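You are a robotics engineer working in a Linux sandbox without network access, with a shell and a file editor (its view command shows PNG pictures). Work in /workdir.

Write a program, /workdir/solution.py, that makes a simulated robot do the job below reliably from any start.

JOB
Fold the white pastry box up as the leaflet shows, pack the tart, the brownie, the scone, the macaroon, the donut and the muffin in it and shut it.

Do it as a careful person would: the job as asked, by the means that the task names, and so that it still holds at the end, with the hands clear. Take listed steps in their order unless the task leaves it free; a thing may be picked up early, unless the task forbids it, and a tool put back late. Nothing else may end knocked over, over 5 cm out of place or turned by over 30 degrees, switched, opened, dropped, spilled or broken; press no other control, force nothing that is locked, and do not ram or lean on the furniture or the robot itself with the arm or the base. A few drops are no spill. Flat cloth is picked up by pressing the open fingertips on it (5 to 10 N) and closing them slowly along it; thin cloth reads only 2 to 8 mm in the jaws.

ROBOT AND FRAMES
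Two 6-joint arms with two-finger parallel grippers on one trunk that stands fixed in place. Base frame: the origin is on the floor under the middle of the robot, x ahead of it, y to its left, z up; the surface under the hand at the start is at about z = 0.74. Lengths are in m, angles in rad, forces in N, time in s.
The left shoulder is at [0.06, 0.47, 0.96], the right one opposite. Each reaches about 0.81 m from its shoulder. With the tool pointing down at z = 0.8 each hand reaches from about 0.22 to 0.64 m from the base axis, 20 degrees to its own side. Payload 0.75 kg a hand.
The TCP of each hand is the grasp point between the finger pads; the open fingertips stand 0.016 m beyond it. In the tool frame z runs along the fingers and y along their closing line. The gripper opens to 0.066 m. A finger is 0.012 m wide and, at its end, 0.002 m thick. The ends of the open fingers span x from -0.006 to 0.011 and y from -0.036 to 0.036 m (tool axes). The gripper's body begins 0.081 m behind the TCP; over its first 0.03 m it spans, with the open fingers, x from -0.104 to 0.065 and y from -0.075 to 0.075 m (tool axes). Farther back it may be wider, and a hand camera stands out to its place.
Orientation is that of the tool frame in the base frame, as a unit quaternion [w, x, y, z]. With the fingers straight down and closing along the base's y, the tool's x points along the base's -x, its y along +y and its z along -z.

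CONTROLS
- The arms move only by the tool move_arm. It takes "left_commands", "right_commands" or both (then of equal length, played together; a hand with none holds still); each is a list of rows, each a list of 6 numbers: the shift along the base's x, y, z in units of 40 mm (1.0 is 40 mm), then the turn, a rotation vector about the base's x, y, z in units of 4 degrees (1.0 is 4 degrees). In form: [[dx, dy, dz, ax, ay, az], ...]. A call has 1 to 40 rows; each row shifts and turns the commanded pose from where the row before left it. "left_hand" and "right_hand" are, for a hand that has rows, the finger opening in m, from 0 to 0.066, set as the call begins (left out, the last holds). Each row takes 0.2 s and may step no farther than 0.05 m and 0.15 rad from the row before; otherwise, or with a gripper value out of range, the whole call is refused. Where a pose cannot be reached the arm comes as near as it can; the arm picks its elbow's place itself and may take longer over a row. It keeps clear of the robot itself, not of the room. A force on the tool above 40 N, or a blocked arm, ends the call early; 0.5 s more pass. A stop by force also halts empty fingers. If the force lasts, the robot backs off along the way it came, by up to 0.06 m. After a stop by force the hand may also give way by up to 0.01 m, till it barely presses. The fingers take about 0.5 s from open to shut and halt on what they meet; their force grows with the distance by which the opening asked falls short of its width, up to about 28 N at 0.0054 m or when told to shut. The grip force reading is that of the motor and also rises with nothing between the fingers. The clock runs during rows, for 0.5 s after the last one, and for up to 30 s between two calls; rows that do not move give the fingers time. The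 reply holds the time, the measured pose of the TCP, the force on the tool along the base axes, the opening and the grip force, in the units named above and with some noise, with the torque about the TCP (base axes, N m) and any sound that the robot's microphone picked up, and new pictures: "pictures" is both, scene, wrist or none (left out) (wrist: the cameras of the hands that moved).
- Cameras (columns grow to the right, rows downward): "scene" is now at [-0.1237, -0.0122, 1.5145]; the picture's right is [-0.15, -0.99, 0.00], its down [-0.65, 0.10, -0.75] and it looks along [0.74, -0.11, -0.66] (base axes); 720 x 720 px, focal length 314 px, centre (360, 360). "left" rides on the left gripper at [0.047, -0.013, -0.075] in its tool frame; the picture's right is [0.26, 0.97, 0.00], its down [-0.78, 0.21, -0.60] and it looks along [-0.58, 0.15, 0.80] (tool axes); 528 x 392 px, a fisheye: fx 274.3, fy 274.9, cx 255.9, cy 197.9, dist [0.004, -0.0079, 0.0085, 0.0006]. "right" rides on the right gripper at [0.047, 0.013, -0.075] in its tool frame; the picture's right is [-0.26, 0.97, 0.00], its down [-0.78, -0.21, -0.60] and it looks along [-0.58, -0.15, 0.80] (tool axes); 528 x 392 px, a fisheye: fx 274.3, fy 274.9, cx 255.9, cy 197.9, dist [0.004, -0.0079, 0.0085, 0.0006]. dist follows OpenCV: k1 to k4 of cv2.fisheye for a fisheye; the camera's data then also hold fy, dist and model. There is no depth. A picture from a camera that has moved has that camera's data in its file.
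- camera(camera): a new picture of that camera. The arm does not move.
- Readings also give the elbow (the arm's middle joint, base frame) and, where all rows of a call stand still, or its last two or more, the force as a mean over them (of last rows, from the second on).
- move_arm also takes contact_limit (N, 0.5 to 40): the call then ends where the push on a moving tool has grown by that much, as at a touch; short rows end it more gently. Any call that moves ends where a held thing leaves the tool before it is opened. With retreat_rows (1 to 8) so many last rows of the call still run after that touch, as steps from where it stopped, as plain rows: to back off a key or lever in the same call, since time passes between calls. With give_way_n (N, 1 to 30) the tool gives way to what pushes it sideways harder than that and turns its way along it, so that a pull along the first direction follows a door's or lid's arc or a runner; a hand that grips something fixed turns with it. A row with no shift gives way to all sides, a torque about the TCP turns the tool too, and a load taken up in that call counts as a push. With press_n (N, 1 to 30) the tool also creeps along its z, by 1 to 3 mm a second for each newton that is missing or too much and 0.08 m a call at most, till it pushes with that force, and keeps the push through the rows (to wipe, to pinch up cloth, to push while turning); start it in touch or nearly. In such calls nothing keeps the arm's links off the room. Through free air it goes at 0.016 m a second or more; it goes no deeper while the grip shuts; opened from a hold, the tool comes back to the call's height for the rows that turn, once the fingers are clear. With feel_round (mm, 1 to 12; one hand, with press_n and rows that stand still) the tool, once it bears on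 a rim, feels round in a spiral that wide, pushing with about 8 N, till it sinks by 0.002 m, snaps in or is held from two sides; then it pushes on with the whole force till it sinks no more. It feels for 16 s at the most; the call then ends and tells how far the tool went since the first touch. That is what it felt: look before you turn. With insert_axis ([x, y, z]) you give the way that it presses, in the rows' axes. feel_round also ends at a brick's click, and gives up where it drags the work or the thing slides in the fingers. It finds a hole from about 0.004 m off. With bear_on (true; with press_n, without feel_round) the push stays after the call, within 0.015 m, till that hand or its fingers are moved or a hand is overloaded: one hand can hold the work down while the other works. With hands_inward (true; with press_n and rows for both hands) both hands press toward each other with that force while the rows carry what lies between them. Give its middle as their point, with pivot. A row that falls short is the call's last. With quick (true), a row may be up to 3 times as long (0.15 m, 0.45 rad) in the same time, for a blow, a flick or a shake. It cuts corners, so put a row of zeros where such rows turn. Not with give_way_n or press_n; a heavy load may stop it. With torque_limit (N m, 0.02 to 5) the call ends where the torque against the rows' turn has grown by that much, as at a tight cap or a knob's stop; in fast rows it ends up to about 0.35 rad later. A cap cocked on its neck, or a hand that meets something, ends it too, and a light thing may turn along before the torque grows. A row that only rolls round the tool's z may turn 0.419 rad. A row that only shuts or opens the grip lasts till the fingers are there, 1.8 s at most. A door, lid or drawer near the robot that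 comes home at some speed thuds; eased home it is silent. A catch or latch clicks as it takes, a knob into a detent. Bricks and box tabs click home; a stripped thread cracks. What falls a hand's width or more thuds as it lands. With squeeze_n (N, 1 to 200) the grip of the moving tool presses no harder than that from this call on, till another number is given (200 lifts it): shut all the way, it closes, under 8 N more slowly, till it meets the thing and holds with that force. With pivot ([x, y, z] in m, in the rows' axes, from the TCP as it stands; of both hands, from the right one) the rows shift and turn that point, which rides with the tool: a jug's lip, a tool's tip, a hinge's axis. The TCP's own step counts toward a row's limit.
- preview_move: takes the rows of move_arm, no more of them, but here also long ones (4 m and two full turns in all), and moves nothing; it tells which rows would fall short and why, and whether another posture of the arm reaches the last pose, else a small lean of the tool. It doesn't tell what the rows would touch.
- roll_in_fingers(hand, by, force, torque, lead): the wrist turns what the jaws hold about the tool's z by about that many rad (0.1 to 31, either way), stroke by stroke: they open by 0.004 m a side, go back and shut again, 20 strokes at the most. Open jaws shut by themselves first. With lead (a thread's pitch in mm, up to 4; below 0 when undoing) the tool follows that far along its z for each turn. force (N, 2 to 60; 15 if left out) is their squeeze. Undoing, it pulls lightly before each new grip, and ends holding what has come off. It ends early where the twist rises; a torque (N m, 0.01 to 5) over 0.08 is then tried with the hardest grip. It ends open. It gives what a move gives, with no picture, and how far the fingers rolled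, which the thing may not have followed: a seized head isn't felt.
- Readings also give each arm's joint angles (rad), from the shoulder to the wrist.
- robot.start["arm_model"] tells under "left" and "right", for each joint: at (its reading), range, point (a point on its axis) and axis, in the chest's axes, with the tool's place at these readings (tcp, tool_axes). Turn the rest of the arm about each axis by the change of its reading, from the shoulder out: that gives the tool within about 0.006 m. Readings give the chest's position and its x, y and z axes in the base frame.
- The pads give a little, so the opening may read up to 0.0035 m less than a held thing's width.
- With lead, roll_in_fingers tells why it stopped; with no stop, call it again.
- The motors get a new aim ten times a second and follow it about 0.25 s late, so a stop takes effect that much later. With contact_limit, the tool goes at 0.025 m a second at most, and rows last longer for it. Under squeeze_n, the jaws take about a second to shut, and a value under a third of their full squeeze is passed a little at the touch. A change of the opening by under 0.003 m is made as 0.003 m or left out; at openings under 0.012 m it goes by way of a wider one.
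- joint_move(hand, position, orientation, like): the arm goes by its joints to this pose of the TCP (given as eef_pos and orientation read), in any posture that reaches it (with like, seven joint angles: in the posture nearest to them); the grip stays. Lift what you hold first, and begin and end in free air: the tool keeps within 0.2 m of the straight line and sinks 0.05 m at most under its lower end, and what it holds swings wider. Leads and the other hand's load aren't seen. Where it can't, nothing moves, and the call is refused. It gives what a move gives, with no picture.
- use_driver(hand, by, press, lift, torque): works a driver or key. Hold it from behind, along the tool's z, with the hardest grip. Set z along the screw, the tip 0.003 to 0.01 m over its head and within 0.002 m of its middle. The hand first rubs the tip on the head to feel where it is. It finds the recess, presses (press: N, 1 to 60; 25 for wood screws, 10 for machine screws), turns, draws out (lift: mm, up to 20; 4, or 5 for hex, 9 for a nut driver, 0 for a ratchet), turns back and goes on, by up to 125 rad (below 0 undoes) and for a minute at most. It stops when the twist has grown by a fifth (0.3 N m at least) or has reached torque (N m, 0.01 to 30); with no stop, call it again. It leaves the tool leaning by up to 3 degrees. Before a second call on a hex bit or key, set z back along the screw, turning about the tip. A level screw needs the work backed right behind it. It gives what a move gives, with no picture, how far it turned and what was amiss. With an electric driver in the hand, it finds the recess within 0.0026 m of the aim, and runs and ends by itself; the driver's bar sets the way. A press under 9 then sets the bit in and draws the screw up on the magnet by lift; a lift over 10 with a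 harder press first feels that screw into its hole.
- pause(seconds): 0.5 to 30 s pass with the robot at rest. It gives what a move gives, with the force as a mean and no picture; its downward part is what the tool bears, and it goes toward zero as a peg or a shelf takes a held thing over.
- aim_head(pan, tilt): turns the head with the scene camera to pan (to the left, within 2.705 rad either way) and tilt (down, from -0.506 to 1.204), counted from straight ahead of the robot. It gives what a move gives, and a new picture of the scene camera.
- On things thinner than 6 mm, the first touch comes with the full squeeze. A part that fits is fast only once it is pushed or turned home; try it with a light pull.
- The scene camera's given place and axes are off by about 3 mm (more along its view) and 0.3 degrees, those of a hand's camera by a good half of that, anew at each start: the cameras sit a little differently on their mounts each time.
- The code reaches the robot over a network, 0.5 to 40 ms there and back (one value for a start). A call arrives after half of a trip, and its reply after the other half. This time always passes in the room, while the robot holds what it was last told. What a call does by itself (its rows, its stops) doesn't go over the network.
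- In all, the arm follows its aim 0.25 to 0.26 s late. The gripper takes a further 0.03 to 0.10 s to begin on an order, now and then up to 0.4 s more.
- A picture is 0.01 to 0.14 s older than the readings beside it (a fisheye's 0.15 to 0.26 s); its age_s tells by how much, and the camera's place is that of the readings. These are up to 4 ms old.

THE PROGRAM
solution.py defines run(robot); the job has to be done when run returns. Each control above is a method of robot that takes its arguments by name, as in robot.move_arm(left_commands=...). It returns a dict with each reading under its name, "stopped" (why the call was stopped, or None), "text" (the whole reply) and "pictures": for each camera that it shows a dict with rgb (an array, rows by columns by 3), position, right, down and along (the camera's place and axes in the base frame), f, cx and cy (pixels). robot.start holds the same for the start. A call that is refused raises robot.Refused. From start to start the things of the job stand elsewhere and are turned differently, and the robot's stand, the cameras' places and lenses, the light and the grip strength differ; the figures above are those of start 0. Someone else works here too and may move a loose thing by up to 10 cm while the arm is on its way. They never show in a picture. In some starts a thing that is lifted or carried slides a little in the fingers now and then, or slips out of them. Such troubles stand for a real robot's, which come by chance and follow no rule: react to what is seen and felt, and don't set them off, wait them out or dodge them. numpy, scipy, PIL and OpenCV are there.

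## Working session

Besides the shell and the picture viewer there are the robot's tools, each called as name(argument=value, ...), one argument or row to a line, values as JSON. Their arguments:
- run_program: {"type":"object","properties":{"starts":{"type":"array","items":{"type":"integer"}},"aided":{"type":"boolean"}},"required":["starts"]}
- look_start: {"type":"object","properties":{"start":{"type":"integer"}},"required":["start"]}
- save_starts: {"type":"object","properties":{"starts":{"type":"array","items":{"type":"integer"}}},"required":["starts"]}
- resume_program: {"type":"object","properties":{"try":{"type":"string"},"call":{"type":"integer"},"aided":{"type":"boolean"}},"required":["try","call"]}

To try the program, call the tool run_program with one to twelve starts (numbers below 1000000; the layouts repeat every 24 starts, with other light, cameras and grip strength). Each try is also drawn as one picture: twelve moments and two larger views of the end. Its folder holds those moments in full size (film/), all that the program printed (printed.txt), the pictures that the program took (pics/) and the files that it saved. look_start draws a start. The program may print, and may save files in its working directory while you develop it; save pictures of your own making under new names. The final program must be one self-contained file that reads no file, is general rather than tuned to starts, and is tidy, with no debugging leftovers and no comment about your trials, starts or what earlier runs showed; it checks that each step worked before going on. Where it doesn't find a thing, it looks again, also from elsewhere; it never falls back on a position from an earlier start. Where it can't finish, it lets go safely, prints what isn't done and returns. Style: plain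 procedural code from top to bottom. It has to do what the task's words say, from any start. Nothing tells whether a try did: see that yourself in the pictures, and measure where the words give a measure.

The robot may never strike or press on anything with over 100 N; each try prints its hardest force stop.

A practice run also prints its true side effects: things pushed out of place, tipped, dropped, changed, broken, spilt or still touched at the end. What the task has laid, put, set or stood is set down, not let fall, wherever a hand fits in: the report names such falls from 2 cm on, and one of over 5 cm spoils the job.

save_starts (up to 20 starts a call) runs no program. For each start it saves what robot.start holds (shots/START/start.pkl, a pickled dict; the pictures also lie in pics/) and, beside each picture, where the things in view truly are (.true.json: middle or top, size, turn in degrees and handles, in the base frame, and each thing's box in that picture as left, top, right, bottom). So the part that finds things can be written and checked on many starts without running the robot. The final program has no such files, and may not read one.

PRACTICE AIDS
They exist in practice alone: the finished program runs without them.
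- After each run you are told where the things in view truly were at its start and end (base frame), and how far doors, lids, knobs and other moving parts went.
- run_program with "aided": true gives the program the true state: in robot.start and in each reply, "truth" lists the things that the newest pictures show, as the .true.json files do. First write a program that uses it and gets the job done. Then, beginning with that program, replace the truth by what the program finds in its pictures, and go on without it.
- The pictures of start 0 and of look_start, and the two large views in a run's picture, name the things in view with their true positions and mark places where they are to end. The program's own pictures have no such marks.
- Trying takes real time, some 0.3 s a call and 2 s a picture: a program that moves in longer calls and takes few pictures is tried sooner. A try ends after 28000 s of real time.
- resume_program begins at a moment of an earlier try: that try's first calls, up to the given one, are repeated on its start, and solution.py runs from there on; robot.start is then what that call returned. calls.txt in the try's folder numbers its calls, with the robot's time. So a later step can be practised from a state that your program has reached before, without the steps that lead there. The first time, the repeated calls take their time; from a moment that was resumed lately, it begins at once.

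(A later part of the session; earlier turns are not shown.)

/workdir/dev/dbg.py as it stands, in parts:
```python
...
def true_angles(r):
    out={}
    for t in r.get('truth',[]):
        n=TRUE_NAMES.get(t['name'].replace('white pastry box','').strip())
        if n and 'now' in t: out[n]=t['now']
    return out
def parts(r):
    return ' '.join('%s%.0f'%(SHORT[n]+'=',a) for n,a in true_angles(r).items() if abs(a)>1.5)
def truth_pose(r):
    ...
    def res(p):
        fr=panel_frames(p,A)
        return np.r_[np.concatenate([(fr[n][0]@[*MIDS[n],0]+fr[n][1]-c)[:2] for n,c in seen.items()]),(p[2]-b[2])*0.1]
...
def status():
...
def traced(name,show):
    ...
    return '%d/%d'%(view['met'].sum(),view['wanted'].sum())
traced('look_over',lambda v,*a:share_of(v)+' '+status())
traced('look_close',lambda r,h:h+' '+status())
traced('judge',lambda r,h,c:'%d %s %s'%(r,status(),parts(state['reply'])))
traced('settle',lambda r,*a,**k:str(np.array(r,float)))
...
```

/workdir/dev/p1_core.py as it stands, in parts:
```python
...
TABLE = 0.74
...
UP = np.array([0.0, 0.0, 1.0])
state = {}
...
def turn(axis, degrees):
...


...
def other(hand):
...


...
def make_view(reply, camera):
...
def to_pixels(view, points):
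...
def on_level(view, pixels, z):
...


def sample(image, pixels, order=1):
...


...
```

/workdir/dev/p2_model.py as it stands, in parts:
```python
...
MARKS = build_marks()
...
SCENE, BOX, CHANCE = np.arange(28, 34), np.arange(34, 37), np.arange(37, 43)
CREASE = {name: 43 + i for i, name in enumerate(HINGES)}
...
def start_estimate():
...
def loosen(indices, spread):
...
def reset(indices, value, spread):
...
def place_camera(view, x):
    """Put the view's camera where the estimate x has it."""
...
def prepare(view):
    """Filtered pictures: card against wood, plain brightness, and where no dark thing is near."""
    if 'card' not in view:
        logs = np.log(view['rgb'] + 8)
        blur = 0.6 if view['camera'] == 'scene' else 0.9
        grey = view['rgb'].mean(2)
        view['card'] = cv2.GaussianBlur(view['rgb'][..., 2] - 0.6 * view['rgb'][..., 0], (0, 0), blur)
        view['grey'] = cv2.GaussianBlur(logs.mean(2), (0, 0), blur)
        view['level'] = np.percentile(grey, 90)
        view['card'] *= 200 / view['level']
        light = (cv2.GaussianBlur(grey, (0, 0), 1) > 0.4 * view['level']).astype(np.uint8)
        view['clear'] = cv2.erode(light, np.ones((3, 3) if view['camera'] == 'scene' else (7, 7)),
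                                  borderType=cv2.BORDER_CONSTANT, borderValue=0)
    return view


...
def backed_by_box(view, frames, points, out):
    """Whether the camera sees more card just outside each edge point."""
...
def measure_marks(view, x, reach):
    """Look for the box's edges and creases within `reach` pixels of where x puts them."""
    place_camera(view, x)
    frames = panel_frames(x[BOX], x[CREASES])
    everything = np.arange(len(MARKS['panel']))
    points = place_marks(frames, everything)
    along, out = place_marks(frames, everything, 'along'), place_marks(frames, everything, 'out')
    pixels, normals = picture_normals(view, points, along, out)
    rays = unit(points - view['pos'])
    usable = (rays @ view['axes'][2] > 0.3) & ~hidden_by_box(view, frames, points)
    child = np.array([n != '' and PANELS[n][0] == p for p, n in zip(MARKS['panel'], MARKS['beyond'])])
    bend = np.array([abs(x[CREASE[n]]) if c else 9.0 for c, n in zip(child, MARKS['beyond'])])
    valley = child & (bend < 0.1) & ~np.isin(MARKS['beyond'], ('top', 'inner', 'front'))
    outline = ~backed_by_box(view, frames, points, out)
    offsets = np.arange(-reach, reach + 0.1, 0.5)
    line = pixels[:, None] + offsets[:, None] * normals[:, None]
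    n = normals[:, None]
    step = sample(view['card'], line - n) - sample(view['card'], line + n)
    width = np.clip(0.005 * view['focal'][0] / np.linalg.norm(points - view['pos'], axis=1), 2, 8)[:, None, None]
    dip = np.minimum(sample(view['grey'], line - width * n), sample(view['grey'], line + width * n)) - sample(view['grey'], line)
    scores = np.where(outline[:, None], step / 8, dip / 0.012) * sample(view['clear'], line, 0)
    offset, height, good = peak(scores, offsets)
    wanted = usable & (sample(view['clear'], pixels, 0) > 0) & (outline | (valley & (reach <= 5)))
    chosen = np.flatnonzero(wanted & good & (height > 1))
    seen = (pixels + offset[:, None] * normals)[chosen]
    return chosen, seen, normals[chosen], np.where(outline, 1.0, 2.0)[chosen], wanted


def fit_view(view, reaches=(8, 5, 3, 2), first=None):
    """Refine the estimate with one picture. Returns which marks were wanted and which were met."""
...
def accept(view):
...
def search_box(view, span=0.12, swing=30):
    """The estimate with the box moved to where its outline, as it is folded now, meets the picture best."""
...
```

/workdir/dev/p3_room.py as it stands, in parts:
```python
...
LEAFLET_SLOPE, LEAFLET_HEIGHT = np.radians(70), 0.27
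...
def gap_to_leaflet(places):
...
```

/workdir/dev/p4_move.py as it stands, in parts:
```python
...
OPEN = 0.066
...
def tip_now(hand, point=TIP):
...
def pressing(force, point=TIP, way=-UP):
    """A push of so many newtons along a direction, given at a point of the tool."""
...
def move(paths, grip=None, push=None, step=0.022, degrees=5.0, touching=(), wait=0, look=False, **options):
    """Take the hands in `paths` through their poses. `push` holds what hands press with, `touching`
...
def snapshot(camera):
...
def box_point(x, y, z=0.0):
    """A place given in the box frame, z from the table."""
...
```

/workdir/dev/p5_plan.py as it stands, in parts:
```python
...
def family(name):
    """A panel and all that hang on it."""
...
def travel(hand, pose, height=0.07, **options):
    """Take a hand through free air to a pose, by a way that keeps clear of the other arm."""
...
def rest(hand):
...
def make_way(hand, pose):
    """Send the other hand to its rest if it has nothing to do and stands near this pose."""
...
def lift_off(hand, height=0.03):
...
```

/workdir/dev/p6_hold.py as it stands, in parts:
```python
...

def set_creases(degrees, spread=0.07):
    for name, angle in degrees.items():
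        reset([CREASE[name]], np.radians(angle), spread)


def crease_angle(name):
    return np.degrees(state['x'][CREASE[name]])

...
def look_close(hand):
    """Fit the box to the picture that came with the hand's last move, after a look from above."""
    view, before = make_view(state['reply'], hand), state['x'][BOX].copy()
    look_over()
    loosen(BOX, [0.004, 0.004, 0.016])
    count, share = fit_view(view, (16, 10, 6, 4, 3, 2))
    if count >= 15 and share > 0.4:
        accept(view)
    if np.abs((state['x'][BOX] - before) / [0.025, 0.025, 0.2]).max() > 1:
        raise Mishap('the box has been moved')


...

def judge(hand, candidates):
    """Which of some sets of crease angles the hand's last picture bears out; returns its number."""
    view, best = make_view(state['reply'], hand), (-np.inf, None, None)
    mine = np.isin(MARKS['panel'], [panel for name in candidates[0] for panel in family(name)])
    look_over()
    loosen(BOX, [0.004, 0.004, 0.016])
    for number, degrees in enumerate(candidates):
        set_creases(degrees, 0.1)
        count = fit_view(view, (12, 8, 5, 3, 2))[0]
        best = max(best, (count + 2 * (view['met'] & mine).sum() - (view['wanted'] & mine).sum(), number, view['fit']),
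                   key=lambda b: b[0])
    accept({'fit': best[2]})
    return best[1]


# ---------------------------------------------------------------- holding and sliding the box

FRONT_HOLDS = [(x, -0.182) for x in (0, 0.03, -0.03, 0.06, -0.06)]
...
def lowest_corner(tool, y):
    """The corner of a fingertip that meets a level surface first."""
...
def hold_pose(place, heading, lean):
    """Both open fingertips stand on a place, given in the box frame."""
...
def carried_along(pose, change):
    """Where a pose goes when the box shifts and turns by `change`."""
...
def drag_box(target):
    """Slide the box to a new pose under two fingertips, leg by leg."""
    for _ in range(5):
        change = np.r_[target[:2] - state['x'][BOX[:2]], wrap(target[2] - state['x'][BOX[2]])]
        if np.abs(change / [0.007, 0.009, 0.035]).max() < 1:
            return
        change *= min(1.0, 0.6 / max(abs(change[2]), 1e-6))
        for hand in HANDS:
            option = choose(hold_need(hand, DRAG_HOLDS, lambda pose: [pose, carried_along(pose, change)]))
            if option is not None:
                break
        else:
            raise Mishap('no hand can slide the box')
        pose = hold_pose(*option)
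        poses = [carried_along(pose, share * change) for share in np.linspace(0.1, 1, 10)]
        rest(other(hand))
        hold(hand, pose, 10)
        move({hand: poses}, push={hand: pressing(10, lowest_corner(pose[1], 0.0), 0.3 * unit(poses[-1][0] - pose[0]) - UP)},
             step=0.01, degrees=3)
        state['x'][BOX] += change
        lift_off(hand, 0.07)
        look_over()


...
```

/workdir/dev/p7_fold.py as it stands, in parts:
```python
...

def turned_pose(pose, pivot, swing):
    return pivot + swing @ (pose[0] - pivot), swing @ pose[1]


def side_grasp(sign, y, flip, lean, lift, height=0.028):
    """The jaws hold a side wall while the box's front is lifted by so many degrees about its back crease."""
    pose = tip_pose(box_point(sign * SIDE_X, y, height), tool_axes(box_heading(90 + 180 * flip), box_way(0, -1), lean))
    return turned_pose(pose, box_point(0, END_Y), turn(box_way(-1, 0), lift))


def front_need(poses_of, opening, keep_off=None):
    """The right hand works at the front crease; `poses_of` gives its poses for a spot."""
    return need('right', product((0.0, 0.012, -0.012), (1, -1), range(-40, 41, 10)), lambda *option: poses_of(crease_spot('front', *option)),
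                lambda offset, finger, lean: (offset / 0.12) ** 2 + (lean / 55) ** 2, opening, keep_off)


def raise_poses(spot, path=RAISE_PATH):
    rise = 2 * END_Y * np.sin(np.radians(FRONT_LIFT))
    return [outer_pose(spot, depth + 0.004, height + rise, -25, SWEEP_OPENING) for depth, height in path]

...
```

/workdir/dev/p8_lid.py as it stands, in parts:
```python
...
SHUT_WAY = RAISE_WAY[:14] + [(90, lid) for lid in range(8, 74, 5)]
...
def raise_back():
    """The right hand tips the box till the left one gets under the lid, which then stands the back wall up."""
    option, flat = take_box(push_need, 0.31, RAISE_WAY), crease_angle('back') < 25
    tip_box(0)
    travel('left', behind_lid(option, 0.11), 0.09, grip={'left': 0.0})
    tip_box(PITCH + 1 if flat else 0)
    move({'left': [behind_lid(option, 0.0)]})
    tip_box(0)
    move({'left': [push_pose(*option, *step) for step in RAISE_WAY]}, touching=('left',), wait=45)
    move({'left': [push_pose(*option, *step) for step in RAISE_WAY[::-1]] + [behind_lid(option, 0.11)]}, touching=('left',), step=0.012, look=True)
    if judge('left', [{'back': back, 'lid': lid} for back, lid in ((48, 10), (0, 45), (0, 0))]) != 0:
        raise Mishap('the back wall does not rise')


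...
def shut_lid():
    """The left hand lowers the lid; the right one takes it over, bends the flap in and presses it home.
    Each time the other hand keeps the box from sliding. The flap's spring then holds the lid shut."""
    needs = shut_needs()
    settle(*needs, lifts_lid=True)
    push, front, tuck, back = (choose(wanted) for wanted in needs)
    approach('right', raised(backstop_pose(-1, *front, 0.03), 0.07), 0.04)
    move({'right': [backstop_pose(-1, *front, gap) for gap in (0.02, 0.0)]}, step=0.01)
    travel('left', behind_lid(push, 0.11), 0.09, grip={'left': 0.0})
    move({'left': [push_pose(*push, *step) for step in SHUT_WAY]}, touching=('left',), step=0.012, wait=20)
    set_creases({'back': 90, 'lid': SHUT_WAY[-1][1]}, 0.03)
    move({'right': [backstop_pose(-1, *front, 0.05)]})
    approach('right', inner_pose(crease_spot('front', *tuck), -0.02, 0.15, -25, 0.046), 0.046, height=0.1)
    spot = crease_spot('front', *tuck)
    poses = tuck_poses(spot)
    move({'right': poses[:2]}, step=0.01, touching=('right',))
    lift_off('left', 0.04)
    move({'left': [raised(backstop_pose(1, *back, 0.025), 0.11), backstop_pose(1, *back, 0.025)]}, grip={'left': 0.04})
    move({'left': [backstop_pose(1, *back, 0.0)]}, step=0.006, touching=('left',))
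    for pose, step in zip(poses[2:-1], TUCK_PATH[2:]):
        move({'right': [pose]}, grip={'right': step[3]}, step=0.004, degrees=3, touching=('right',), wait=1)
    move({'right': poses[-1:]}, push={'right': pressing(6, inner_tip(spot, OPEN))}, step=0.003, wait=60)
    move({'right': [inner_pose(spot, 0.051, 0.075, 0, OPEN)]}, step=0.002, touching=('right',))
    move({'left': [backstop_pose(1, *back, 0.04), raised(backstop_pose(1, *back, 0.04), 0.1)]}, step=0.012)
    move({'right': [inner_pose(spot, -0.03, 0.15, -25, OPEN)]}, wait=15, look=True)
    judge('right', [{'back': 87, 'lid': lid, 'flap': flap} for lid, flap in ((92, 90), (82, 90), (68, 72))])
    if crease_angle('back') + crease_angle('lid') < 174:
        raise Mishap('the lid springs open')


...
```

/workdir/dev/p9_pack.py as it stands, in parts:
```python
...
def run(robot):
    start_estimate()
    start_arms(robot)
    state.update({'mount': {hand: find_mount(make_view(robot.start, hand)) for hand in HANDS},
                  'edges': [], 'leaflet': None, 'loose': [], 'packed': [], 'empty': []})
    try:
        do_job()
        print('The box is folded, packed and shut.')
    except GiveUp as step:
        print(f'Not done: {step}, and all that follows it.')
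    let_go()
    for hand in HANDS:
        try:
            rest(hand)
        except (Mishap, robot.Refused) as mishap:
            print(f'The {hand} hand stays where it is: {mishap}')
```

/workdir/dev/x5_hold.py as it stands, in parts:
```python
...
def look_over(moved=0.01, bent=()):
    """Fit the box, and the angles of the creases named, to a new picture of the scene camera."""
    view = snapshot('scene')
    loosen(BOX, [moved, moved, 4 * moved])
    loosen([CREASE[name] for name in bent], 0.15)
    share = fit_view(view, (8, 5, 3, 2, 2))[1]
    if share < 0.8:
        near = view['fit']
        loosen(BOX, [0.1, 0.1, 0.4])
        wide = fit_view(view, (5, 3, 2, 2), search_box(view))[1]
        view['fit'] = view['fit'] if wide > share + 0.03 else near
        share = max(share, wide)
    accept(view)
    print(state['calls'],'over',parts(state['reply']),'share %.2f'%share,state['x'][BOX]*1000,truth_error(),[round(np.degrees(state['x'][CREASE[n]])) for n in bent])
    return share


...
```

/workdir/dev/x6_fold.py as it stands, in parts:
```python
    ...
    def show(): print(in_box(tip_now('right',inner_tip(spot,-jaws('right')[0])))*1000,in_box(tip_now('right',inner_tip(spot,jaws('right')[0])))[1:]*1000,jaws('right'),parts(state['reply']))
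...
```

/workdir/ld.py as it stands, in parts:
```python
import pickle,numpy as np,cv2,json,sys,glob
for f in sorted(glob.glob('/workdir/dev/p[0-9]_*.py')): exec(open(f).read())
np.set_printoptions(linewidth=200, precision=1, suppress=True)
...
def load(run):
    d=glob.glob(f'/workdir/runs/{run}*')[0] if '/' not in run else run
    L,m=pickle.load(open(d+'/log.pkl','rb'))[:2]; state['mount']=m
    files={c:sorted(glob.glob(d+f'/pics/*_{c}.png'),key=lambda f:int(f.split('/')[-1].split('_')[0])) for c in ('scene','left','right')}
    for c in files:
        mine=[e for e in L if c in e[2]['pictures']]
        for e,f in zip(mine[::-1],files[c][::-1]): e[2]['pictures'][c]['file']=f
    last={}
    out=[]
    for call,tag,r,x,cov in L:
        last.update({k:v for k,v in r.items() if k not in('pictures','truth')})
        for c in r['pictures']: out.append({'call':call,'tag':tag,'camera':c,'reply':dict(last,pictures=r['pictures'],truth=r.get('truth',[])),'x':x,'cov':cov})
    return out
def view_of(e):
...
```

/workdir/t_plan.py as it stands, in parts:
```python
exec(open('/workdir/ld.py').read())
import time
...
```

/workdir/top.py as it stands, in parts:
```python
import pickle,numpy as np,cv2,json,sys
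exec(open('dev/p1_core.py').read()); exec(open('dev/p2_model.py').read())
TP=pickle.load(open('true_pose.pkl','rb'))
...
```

View /workdir/pics/m.png

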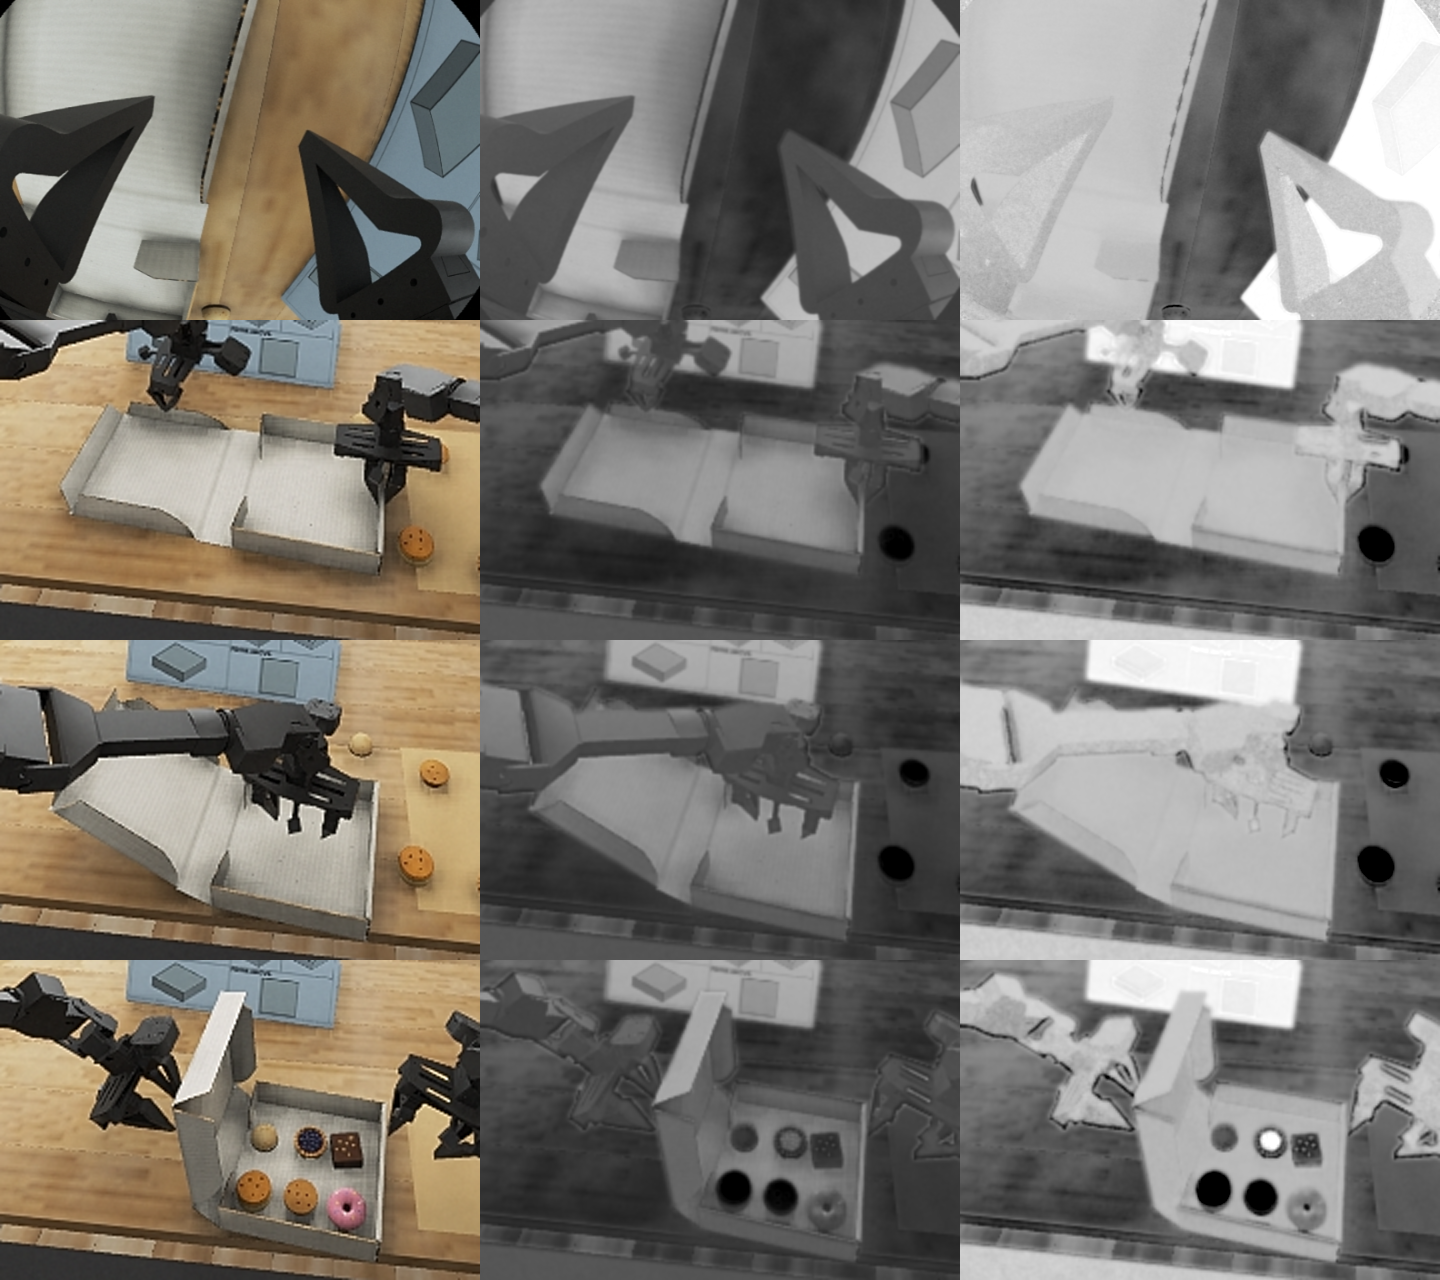

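```bash
cd /workdir; cat dev/p3_room.py | sed -n 56,147p; python - <<'P'
exec(open('ld.py').read())
TP=pickle.load(open('true_pose.pkl','rb'))
out=[]
for s in sorted(int(f.split('/')[1]) for f in glob.glob('shots/*/start.pkl')):
    r=pickle.load(open(f'shots/{s}/start.pkl','rb')); v=make_view(r,'scene'); start_estimate(); state['x'][BOX]=TP[s%24]
    def med(P):
        px=to_pixels(v,np.array([box_point(*p) for p in P])); c=np.stack([sample(v['rgb'][...,k],px) for k in range(3)],1); c=c[c.mean(1)>70]
        return np.median(c[:,2]/c[:,0]),np.median(c[:,0])
    a=med(list(product(np.linspace(-.09,.09,7),np.linspace(-.19,.38,20)))); b=med(list(product((-.17,.17),np.linspace(-.19,.38,30))))
    out.append('%d: %.2f/%.0f %.2f/%.0f'%(s,*a,*b))
print(' | '.join(out))
E=load('076'); o=[]
for e in E[::6]:
    v=view_of(e); place_camera(v,state['x']); P=np.array([box_point(*p) for p in product(np.linspace(-.07,.07,9),np.linspace(-.07,.07,9))])
    px=to_pixels(v,P); c=np.stack([sample(v['rgb'][...,k],px) for k in range(3)],1); c=c[c.mean(1)>90]
    if len(c)>10: o.append('%s %.2f'%(e['camera'][0],np.median(c[:,2]/c[:,0])))
print(o)
P
```

```text
def thick(mask, cells):
    """The parts of a mask that are more than so many cells thick."""
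    return grown(~grown(~mask, cells // 2), cells // 2)


def find_room(view):
    """The table's white right end, its near edge and the leaflet, while the blank still lies flat."""
    cell = 0.004
    places, colours, seen = top_view(view, (0.625, 0.0), (0.4, 0.8), cell)
    grey, tint = colours.mean(-1), cv2.GaussianBlur(colours[..., 2] - colours[..., 0], (0, 0), 1.0)
    flat = in_box(places)[..., :2]
    card = np.any([inside_outline(panel[3], flat) for panel in PANELS.values()], 0)
    dark = grey < np.percentile(grey[card & seen], 80) - 1.0
    blue = thick(seen & ~dark & (tint > np.median(tint[card & seen & ~dark]) + 0.1), 2)
    usable = (seen & ~grown(card | blue | thick(dark, 6), 3))[..., None]
    end = strongest_line(places, -slopes(tint, 0.8) * usable / 0.025, np.radians(np.arange(20, 160, 0.5)), cell)
    ahead = np.arctan2(end[0][1], end[0][0]) - np.pi / 2
    near = strongest_line(places, slopes(grey, 0.8) * usable / 0.08, ahead + np.radians(np.arange(-3, 3.1, 0.5)), cell)
    state['edges'] = [line[:2] for line in (end, near) if line[2] > 0.12]
    state['leaflet'] = find_leaflet(places, blue, ahead + np.radians(np.arange(-35, 36, 1.0)))


def within_table(places):
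    """How far places lie inside the table's known edges and in front of the platform."""
    return np.min([places[..., 0] - PLATFORM_FRONT] + [places[..., :2] @ normal - offset for normal, offset in state['edges']], 0)


def gap_to_leaflet(places):
    leaflet = state['leaflet']
    if leaflet is None:
        return np.ones(places.shape[:-1])
    flat, height = places[..., :2] - leaflet['at'], places[..., 2] - TABLE
    before = flat @ leaflet['facing'] * np.sin(LEAFLET_SLOPE) + height * np.cos(LEAFLET_SLOPE)
    beside = np.abs(flat @ [leaflet['facing'][1], -leaflet['facing'][0]]) - leaflet['half']
    gaps = np.stack([before, beside, height - LEAFLET_HEIGHT])
    return np.linalg.norm(np.maximum(gaps, 0), axis=0) + np.minimum(gaps.max(0), 0)


def pastry_outlines(step):
    """Outlines as seen from above: points, their normals' angles, and the turn of the square ones."""
    around = np.radians(np.arange(0, 360, 10.0))
    ring = np.column_stack([np.cos(around), np.sin(around)])
    outlines = [(radius * ring, around, None) for radius in np.arange(0.019, 0.028, step)]
    for angle in np.arange(0, np.pi / 2 - 0.01, 50 * step):
        normals = angle + np.repeat(np.arange(4), 9) * np.pi / 2
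        points = [about_z(n)[:2, :2] @ [SQUARE_SIDE / 2, t * SQUARE_SIDE] for n, t in zip(normals, np.tile(np.linspace(-0.42, 0.42, 9), 4))]
        outlines.append((np.array(points), normals, angle))
    return outlines


def match_pastries(view, middle, half_span, cell, contrast):
    """How well a pastry's outline fits round each place of a level window, and the turn of a square one (else nan)."""
    pad = int(0.06 / cell)
    places, colours, seen = top_view(view, middle, np.add(half_span, pad * cell), cell, PASTRY_MIDDLE)
    gradient, edges = slopes(colours, 0.8), []
    for angle in np.radians(np.arange(0, 180, 10.0)):
        across, along = (np.linalg.norm(gradient @ way, axis=-1) for way in about_z(angle)[:2, :2].T.astype(np.float32))
        strength = np.maximum(across - along, 0) * seen
        edges.append(strength / (strength + contrast))
    away = np.subtract(middle[:2], view['pos'][:2]) / (view['pos'][2] - TABLE - PASTRY_MIDDLE)
    rows, columns = np.subtract(seen.shape, 2 * pad)
    best, turned = np.zeros((rows, columns), np.float32), np.full((rows, columns), np.nan)
    for points, normals, angle in pastry_outlines(cell):
        side = np.sign(np.cos(normals) * away[0] + np.sin(normals) * away[1])[:, None]
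        for tall in (0.008, 0.016, 0.024) if angle is None else (0.021,):
            cells = np.clip(np.round((points + side * away * tall / 2) / cell).astype(int), -pad, pad) + pad
            met = [edges[k][i:i + rows, j:j + columns] for (i, j), k in zip(cells, np.round(np.degrees(normals) / 10).astype(int) % 18)]
            score = sum(np.sqrt(one * opposite) for one, opposite in zip(met[:18], met[18:])) / 18
            turned[score > best] = np.nan if angle is None else angle
            best = np.maximum(best, score)
    return places[pad:-pad, pad:-pad], best, turned


def behind_leaflet(view, places):
    """Whether the leaflet hides places from the camera."""
    steps = np.linspace(0, 0.3, 12)[:, None, None, None]
    return (gap_to_leaflet(places + steps * (view['pos'] - places)) < 0.02).any(0)


def spot_pastries(view, count):
    """The likeliest places of pastries on the table, the best first."""
    places, score, turned = match_pastries(view, (0.49, -0.08), (0.27, 0.42), 0.003, 0.03)
    frames = panel_frames(state['x'][BOX], state['x'][CREASES])
    hidden = hidden_by_box(view, frames, places.reshape(-1, 3), 0.0).reshape(score.shape)
    score[np.isfinite(turned)] -= 0.12
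    score[(within_table(places) < 0) | behind_leaflet(view, places) | grown(hidden, 5)] = 0
    found = []
    for _ in range(count):
        best = np.unravel_index(score.argmax(), score.shape)
        found.append({'at': places[best].copy(), 'turn': turned[best], 'score': score[best]})
        score[np.linalg.norm(places - places[best], axis=-1) < 0.042] = 0
    return found
0: 1.00/254 0.70/226 | 1: 0.91/219 0.56/192 | 2: 0.98/181 1.04/122 | 3: 1.03/216 0.78/195 | 4: 1.03/235 0.81/187 | 5: 0.96/225 0.58/194 | 6: 0.98/217 0.60/182 | 7: 1.03/229 0.67/190 | 8: 1.10/210 0.70/189 | 9: 0.93/224 0.66/200 | 10: 1.01/201 0.69/174 | 11: 1.14/202 0.74/170 | 12: 1.12/198 0.78/176 | 13: 0.96/220 0.64/189 | 14: 1.02/191 0.62/151 | 15: 0.92/216 0.55/179 | 16: 1.00/225 0.70/200 | 17: 1.00/255 0.61/246 | 18: 0.96/242 0.61/198 | 19: 0.97/209 0.65/191 | 20: 1.00/255 0.70/247 | 21: 0.96/231 0.65/212 | 22: 1.02/242 0.68/206 | 23: 0.96/211 0.60/170 | 24: 0.99/244 0.58/202 | 25: 0.77/242 0.51/215 | 26: 0.94/230 1.00/150 | 27: 0.99/234 0.65/200 | 28: 0.96/203 0.59/155 | 30: 0.95/218 0.58/180 | 31: 0.94/216 0.62/181 | 32: 0.97/165 0.60/140 | 33: 0.92/253 0.61/228 | 34: 0.98/221 0.66/189 | 35: 0.95/214 0.57/170 | 36: 0.93/164 0.61/148 | 37: 0.95/228 0.57/201 | 38: 0.92/222 0.55/183 | 39: 1.02/212 0.65/190 | 40: 1.00/228 0.66/203 | 41: 0.97/198 0.63/176 | 42: 1.06/191 0.71/157 | 43: 0.92/232 0.75/225 | 47: 1.06/197 0.67/157
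['s 0.94', 's 0.95', 's 0.94', 'l 0.98', 'l 0.98', 's 0.95', 'l 0.99', 's 0.95', 's 0.95', 's 0.95', 's 0.95', 's 0.92', 's 0.94', 'r 0.95', 'r 0.99', 's 0.93', 's 0.93', 's 0.94', 's 0.91', 'r 0.98', 'r 0.97', 'r 0.93', 's 0.80']
```

```bash
cd /workdir; cp -r dev dev_076; python - <<'P'
import re
def sub(f,a,b,n=1):
    s=open(f).read(); assert s.count(a)>=1,(f,a); open(f,'w').write(s.replace(a,b) if n==0 else s.replace(a,b,n))
f='dev/p2_model.py'
sub(f,"""        view['card'] = cv2.GaussianBlur(view['rgb'][..., 2] - 0.6 * view['rgb'][..., 0], (0, 0), blur)
        view['grey'] = cv2.GaussianBlur(logs.mean(2), (0, 0), blur)
        view['level'] = np.percentile(grey, 90)
        view['card'] *= 200 / view['level']
        light = (cv2.GaussianBlur(grey, (0, 0), 1) > 0.4 * view['level']).astype(np.uint8)
""","""        view['card'] = cv2.GaussianBlur(200 * (logs[..., 2] - logs[..., 0]), (0, 0), blur)
        view['grey'] = cv2.GaussianBlur(logs.mean(2), (0, 0), blur)
        light = (cv2.GaussianBlur(grey, (0, 0), 1) > 0.4 * np.percentile(grey, 90)).astype(np.uint8)
""")
P
cat > t_fit.py <<'EOF'
import sys
exec(open('/workdir/ld.py').read().replace('/workdir/dev/p','/workdir/%s/p'%sys.argv[1]))
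for run in sys.argv[2:]:
    E=load(run); known={}; res=[]
    st=pickle.load(open(sorted(glob.glob(glob.glob(f'runs/{run}*')[0]+'/state_*.pkl'))[-1],'rb')); state.update({k:st[k] for k in('edges','leaflet')})
    for e in E:
        if e['call']<22: continue
        v=view_of(e); known.update(true_angles(e['reply']))
        if e['camera']!='scene': continue
        for n,a in known.items():
            if state['cov'][CREASE[n],CREASE[n]]>0.01**2 or abs(crease_angle(n)-a)>5: reset([CREASE[n]],np.radians(a),0.05)
        b=truth_pose(e['reply'])[0]
        if b is None or abs(crease_angle('floor'))>3: continue
        reset(BOX,b+[0.005,0.0,0.02],[0.01,0.01,0.04]); c,s=fit_view(v,(8,5,3,2,2)); err=(v['fit'][0][BOX]-b)*[1000,1000,57.3]
        res.append((e['call'],c,s,*err))
    R=np.array(res); med=np.median(R[:,3:],0); d=np.abs(R[:,3:]-med)
    print(run,len(R),'bias',med,'rms',np.sqrt((d**2).mean(0)).round(2),'share %.2f'%R[:,2].mean())
    print(' '.join('%d:%d/%.2f(%.0f,%.0f,%.1f)'%(r[0],r[1],r[2],*(r[3:]-med)) for r in R if r[2]<0.8 or np.abs((r[3:]-med)*[1,1,3]).max()>2.5))
EOF
python t_fit.py dev_076 076 & python t_fit.py dev 076 > /tmp/b; wait; cat /tmp/b
```

```text
076 77 bias [0.3 5.9 0.3] rms [1.1 2.9 0.3] share 0.90
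147:247/0.74(-0,-0,-0.2) 365:152/0.85(0,2,-0.8) 366:151/0.87(0,2,-0.8) 393:39/0.22(1,-17,0.3) 394:38/0.22(1,-17,-0.1) 408:126/0.79(-1,1,0.0) 414:137/0.80(-3,1,-0.1) 426:133/0.80(-2,1,0.0) 510:88/0.36(-2,2,-1.6) 525:203/0.89(4,1,0.1) 526:196/0.88(4,1,0.1)
076 77 bias [-0.   5.8  0.3] rms [0.8 2.7 0.4] share 0.91
147:253/0.76(0,-0,-0.1) 365:157/0.87(0,2,-1.0) 366:152/0.86(0,2,-0.9) 393:53/0.29(1,-17,1.7) 394:50/0.27(1,-16,1.2) 510:109/0.45(-1,2,-1.6)
```

```bash
cd /workdir; cat > ed.py <<'EOF'
def sub(f,a,b,n=1):
    f='/workdir/dev/'+f; s=open(f).read(); assert s.count(a)>=1,(f,a); assert n==0 or s.count(a)==1,('many',f,a); open(f,'w').write(s.replace(a,b))
def redef(f,name,text):
    import re
    f='/workdir/dev/'+f; s=open(f).read(); m=re.search(r'^def %s\(.*?(?=^\S|\Z)'%name,s[s.index('def %s('%name):].replace('def ','def ',1),re.S|re.M)
    i=s.index('def %s('%name); j=re.search(r'\n\n\n|\n*\Z',s[i:]).start()+i
    open(f,'w').write(s[:i]+text.strip('\n')+s[j:] if text.strip() else s[:i]+s[j:].lstrip('\n'))
EOF
cat > show.sh <<'EOF'
#!/bin/bash
# show.sh name...  prints function definitions
python - "$@" <<'P'
import sys,glob,re
S=''.join(open(f).read() for f in sorted(glob.glob('/workdir/dev/p[0-9]_*.py')))
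for n in sys.argv[1:]:
    i=S.index('def %s('%n); print(S[i:i+re.search(r'\n\n\n|\n*\Z',S[i:]).start()]); print()
P
EOF
chmod +x show.sh; python - <<'P'
from ed import *
redef('p6_hold.py','set_creases','''
def set_creases(degrees, spread=0.07):
    """Note new angles of creases. Those known only roughly are springy, and each picture may correct them."""
    for name, angle in degrees.items():
        reset([CREASE[name]], np.radians(angle), spread)
        state['springy'][name] = spread > 0.01
''')
redef('p6_hold.py','look_over','''
def fit_scene(view, moved=0.01):
    """Fit the box to a picture of the scene camera, searching widely if it is not where it was."""
    loosen(BOX, [moved, moved, 4 * moved])
    loosen([CREASE[name] for name, springy in state['springy'].items() if springy and state['cov'][CREASE[name], CREASE[name]] < 0.003], 0.05)
    count, share = fit_view(view, (8, 5, 3, 2, 2))
    if share < 0.7:
        near = dict(view)
        loosen(BOX, [0.1, 0.1, 0.4])
        found, wide = fit_view(view, (5, 3, 2, 2), search_box(view))
        if wide < share + 0.15 or found < count:
            view.update(near)
    accept(view)


def fit_close(view):
    loosen(BOX, [0.004, 0.004, 0.016])
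    count, share = fit_view(view, (16, 10, 6, 4, 3, 2))
    if count >= 15 and share > 0.4:
        accept(view)


def look_over(moved=0.01):
    view = snapshot('scene')
    fit_scene(view, moved)
    return view
''')
sub('p6_hold.py','''    look_over()
    loosen(BOX, [0.004, 0.004, 0.016])
    count, share = fit_view(view, (16, 10, 6, 4, 3, 2))
    if count >= 15 and share > 0.4:
        accept(view)
    if np''','''    look_over()
    fit_close(view)
    if np''')
redef('p6_hold.py','judge','''
def judge(hand, candidates):
    """Which of some sets of crease angles the hand's last picture and one from above bear out; returns its number."""
    close, above = make_view(state['reply'], hand), snapshot('scene')
    weights = 1 + np.isin(MARKS['panel'], [panel for name in candidates[0] for panel in family(name)])
    prior, fits, scores = {'fit': (state['x'], state['cov'])}, [], []
    for degrees in candidates:
        accept(prior)
        set_creases(degrees, 0.1)
        fit_scene(above)
        fit_close(close)
        fits.append({'fit': (state['x'], state['cov'])})
        scores.append(sum(weights @ (2 * view['met'] - view['wanted']) for view in (above, close)))
    state['scores'] = scores
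    accept(fits[np.argmax(scores)])
    return np.argmax(scores)
''')
redef('p6_hold.py','hold','''
def turned_pose(pose, pivot, swing):
    return pivot + swing @ (pose[0] - pivot), swing @ pose[1]


def hold(hand, pose, force=18):
    """Touch down with each fingertip in turn to find the level, then press with both. Returns the levelled pose."""
    make_way(hand, pose)
    travel(hand, (pose[0] + 0.012 * UP, pose[1]), grip={hand: OPEN}, squeeze_n=200)
    middle, axis, touch = pose[0] + pose[1] @ lowest_corner(pose[1], 0.0), np.cross(UP, pose[1][:, 1]), []
    for s in (1, -1):
        corner, (tcp, tool) = lowest_corner(pose[1], s * OPEN / 2), turned_pose(pose, middle, turn(axis, 3.5 * s))
        move({hand: [(tcp + 0.003 * UP, tool)]}, push={hand: pressing(9, corner)}, step=0.004, wait=1)
        touch.append(tip_now(hand, corner)[2])
    state['touch'] = touch
    pose = turned_pose(pose, middle, turn(axis, np.clip(np.degrees((touch[1] - touch[0]) / OPEN), -3, 3)))
    move({hand: [pose]}, push={hand: pressing(force, lowest_corner(pose[1], 0.0))}, degrees=2, wait=1)
    return pose
''')
redef('p7_fold.py','turned_pose','')
sub('p6_hold.py','''        pose = hold_pose(*option)
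        poses = [carried_along(pose, share * change) for share in np.linspace(0.1, 1, 10)]
        rest(other(hand))
        hold(hand, pose, 10)
        move({hand: poses}, push={hand: pressing(10,''','''        rest(other(hand))
        pose = hold(hand, hold_pose(*option), 14)
        poses = [carried_along(pose, share * change) for share in np.linspace(0.1, 1, 10)]
        move({hand: poses}, push={hand: pressing(14,''')
sub('p2_model.py','''    outline = ~backed_by_box(view, frames, points, out)
''','''    outline = ~backed_by_box(view, frames, points, out)
    usable &= (rays[:, 2] < -0.25) & ~behind_leaflet(view, on_level(view, pixels, TABLE))
''')
redef('p3_room.py','behind_leaflet','''
def behind_leaflet(view, places):
    """Whether the leaflet hides places from the camera."""
    shares = np.linspace(0, min(1.0, LEAFLET_HEIGHT / (view['pos'][2] - TABLE)), 12)
    return np.any([gap_to_leaflet(places + share * (view['pos'] - places)) < 0.02 for share in shares], 0)
''')
sub('p9_pack.py',"'edges': [], 'leaflet'","'springy': {}, 'edges': [], 'leaflet'")
sub('p8_lid.py','''    set_creases({'back': 90, 'lid': SHUT_WAY[-1][1]}, 0.03)
''','''    set_creases({'back': 90, 'lid': SHUT_WAY[-1][1]}, 0.03)
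    state['arm']['left']['holds'] = 'lid'
''')
sub('p8_lid.py','''    lift_off('left', 0.04)
''','''    lift_off('left', 0.04)
    state['arm']['left']['holds'] = None
''')
sub('p8_lid.py',"for lid, flap in ((92, 90), (82, 90), (68, 72))])","for back, lid, flap in ((88, 90, 90), (87, 80, 90), (80, 65, 72), (48, 42, 70))])")
sub('p8_lid.py',"[{'back': 87, 'lid': lid, 'flap': flap}","[{'back': back, 'lid': lid, 'flap': flap}")
sub('p8_lid.py',"((48, 10), (0, 45), (0, 0))","((38, 10), (0, 45), (0, 0))")
sub('dbg.py',"""'%d %s %s'%(r,status(),parts(state['reply'])))""","""'%d %s %s %s'%(r,[int(s) for s in state['scores']],status(),parts(state['reply'])))
traced('hold',lambda r,h,*a:'%s %s'%(h,(np.array(state['touch'])-TABLE)*1000))""")
P
grep -n "LEAFLET_HEIGHT" dev/p3_room.py | head -2; ./mke.sh e0.py
```

```text
4:LEAFLET_SLOPE, LEAFLET_HEIGHT = np.radians(70), 0.27
90:    gaps = np.stack([before, beside, height - LEAFLET_HEIGHT])
```

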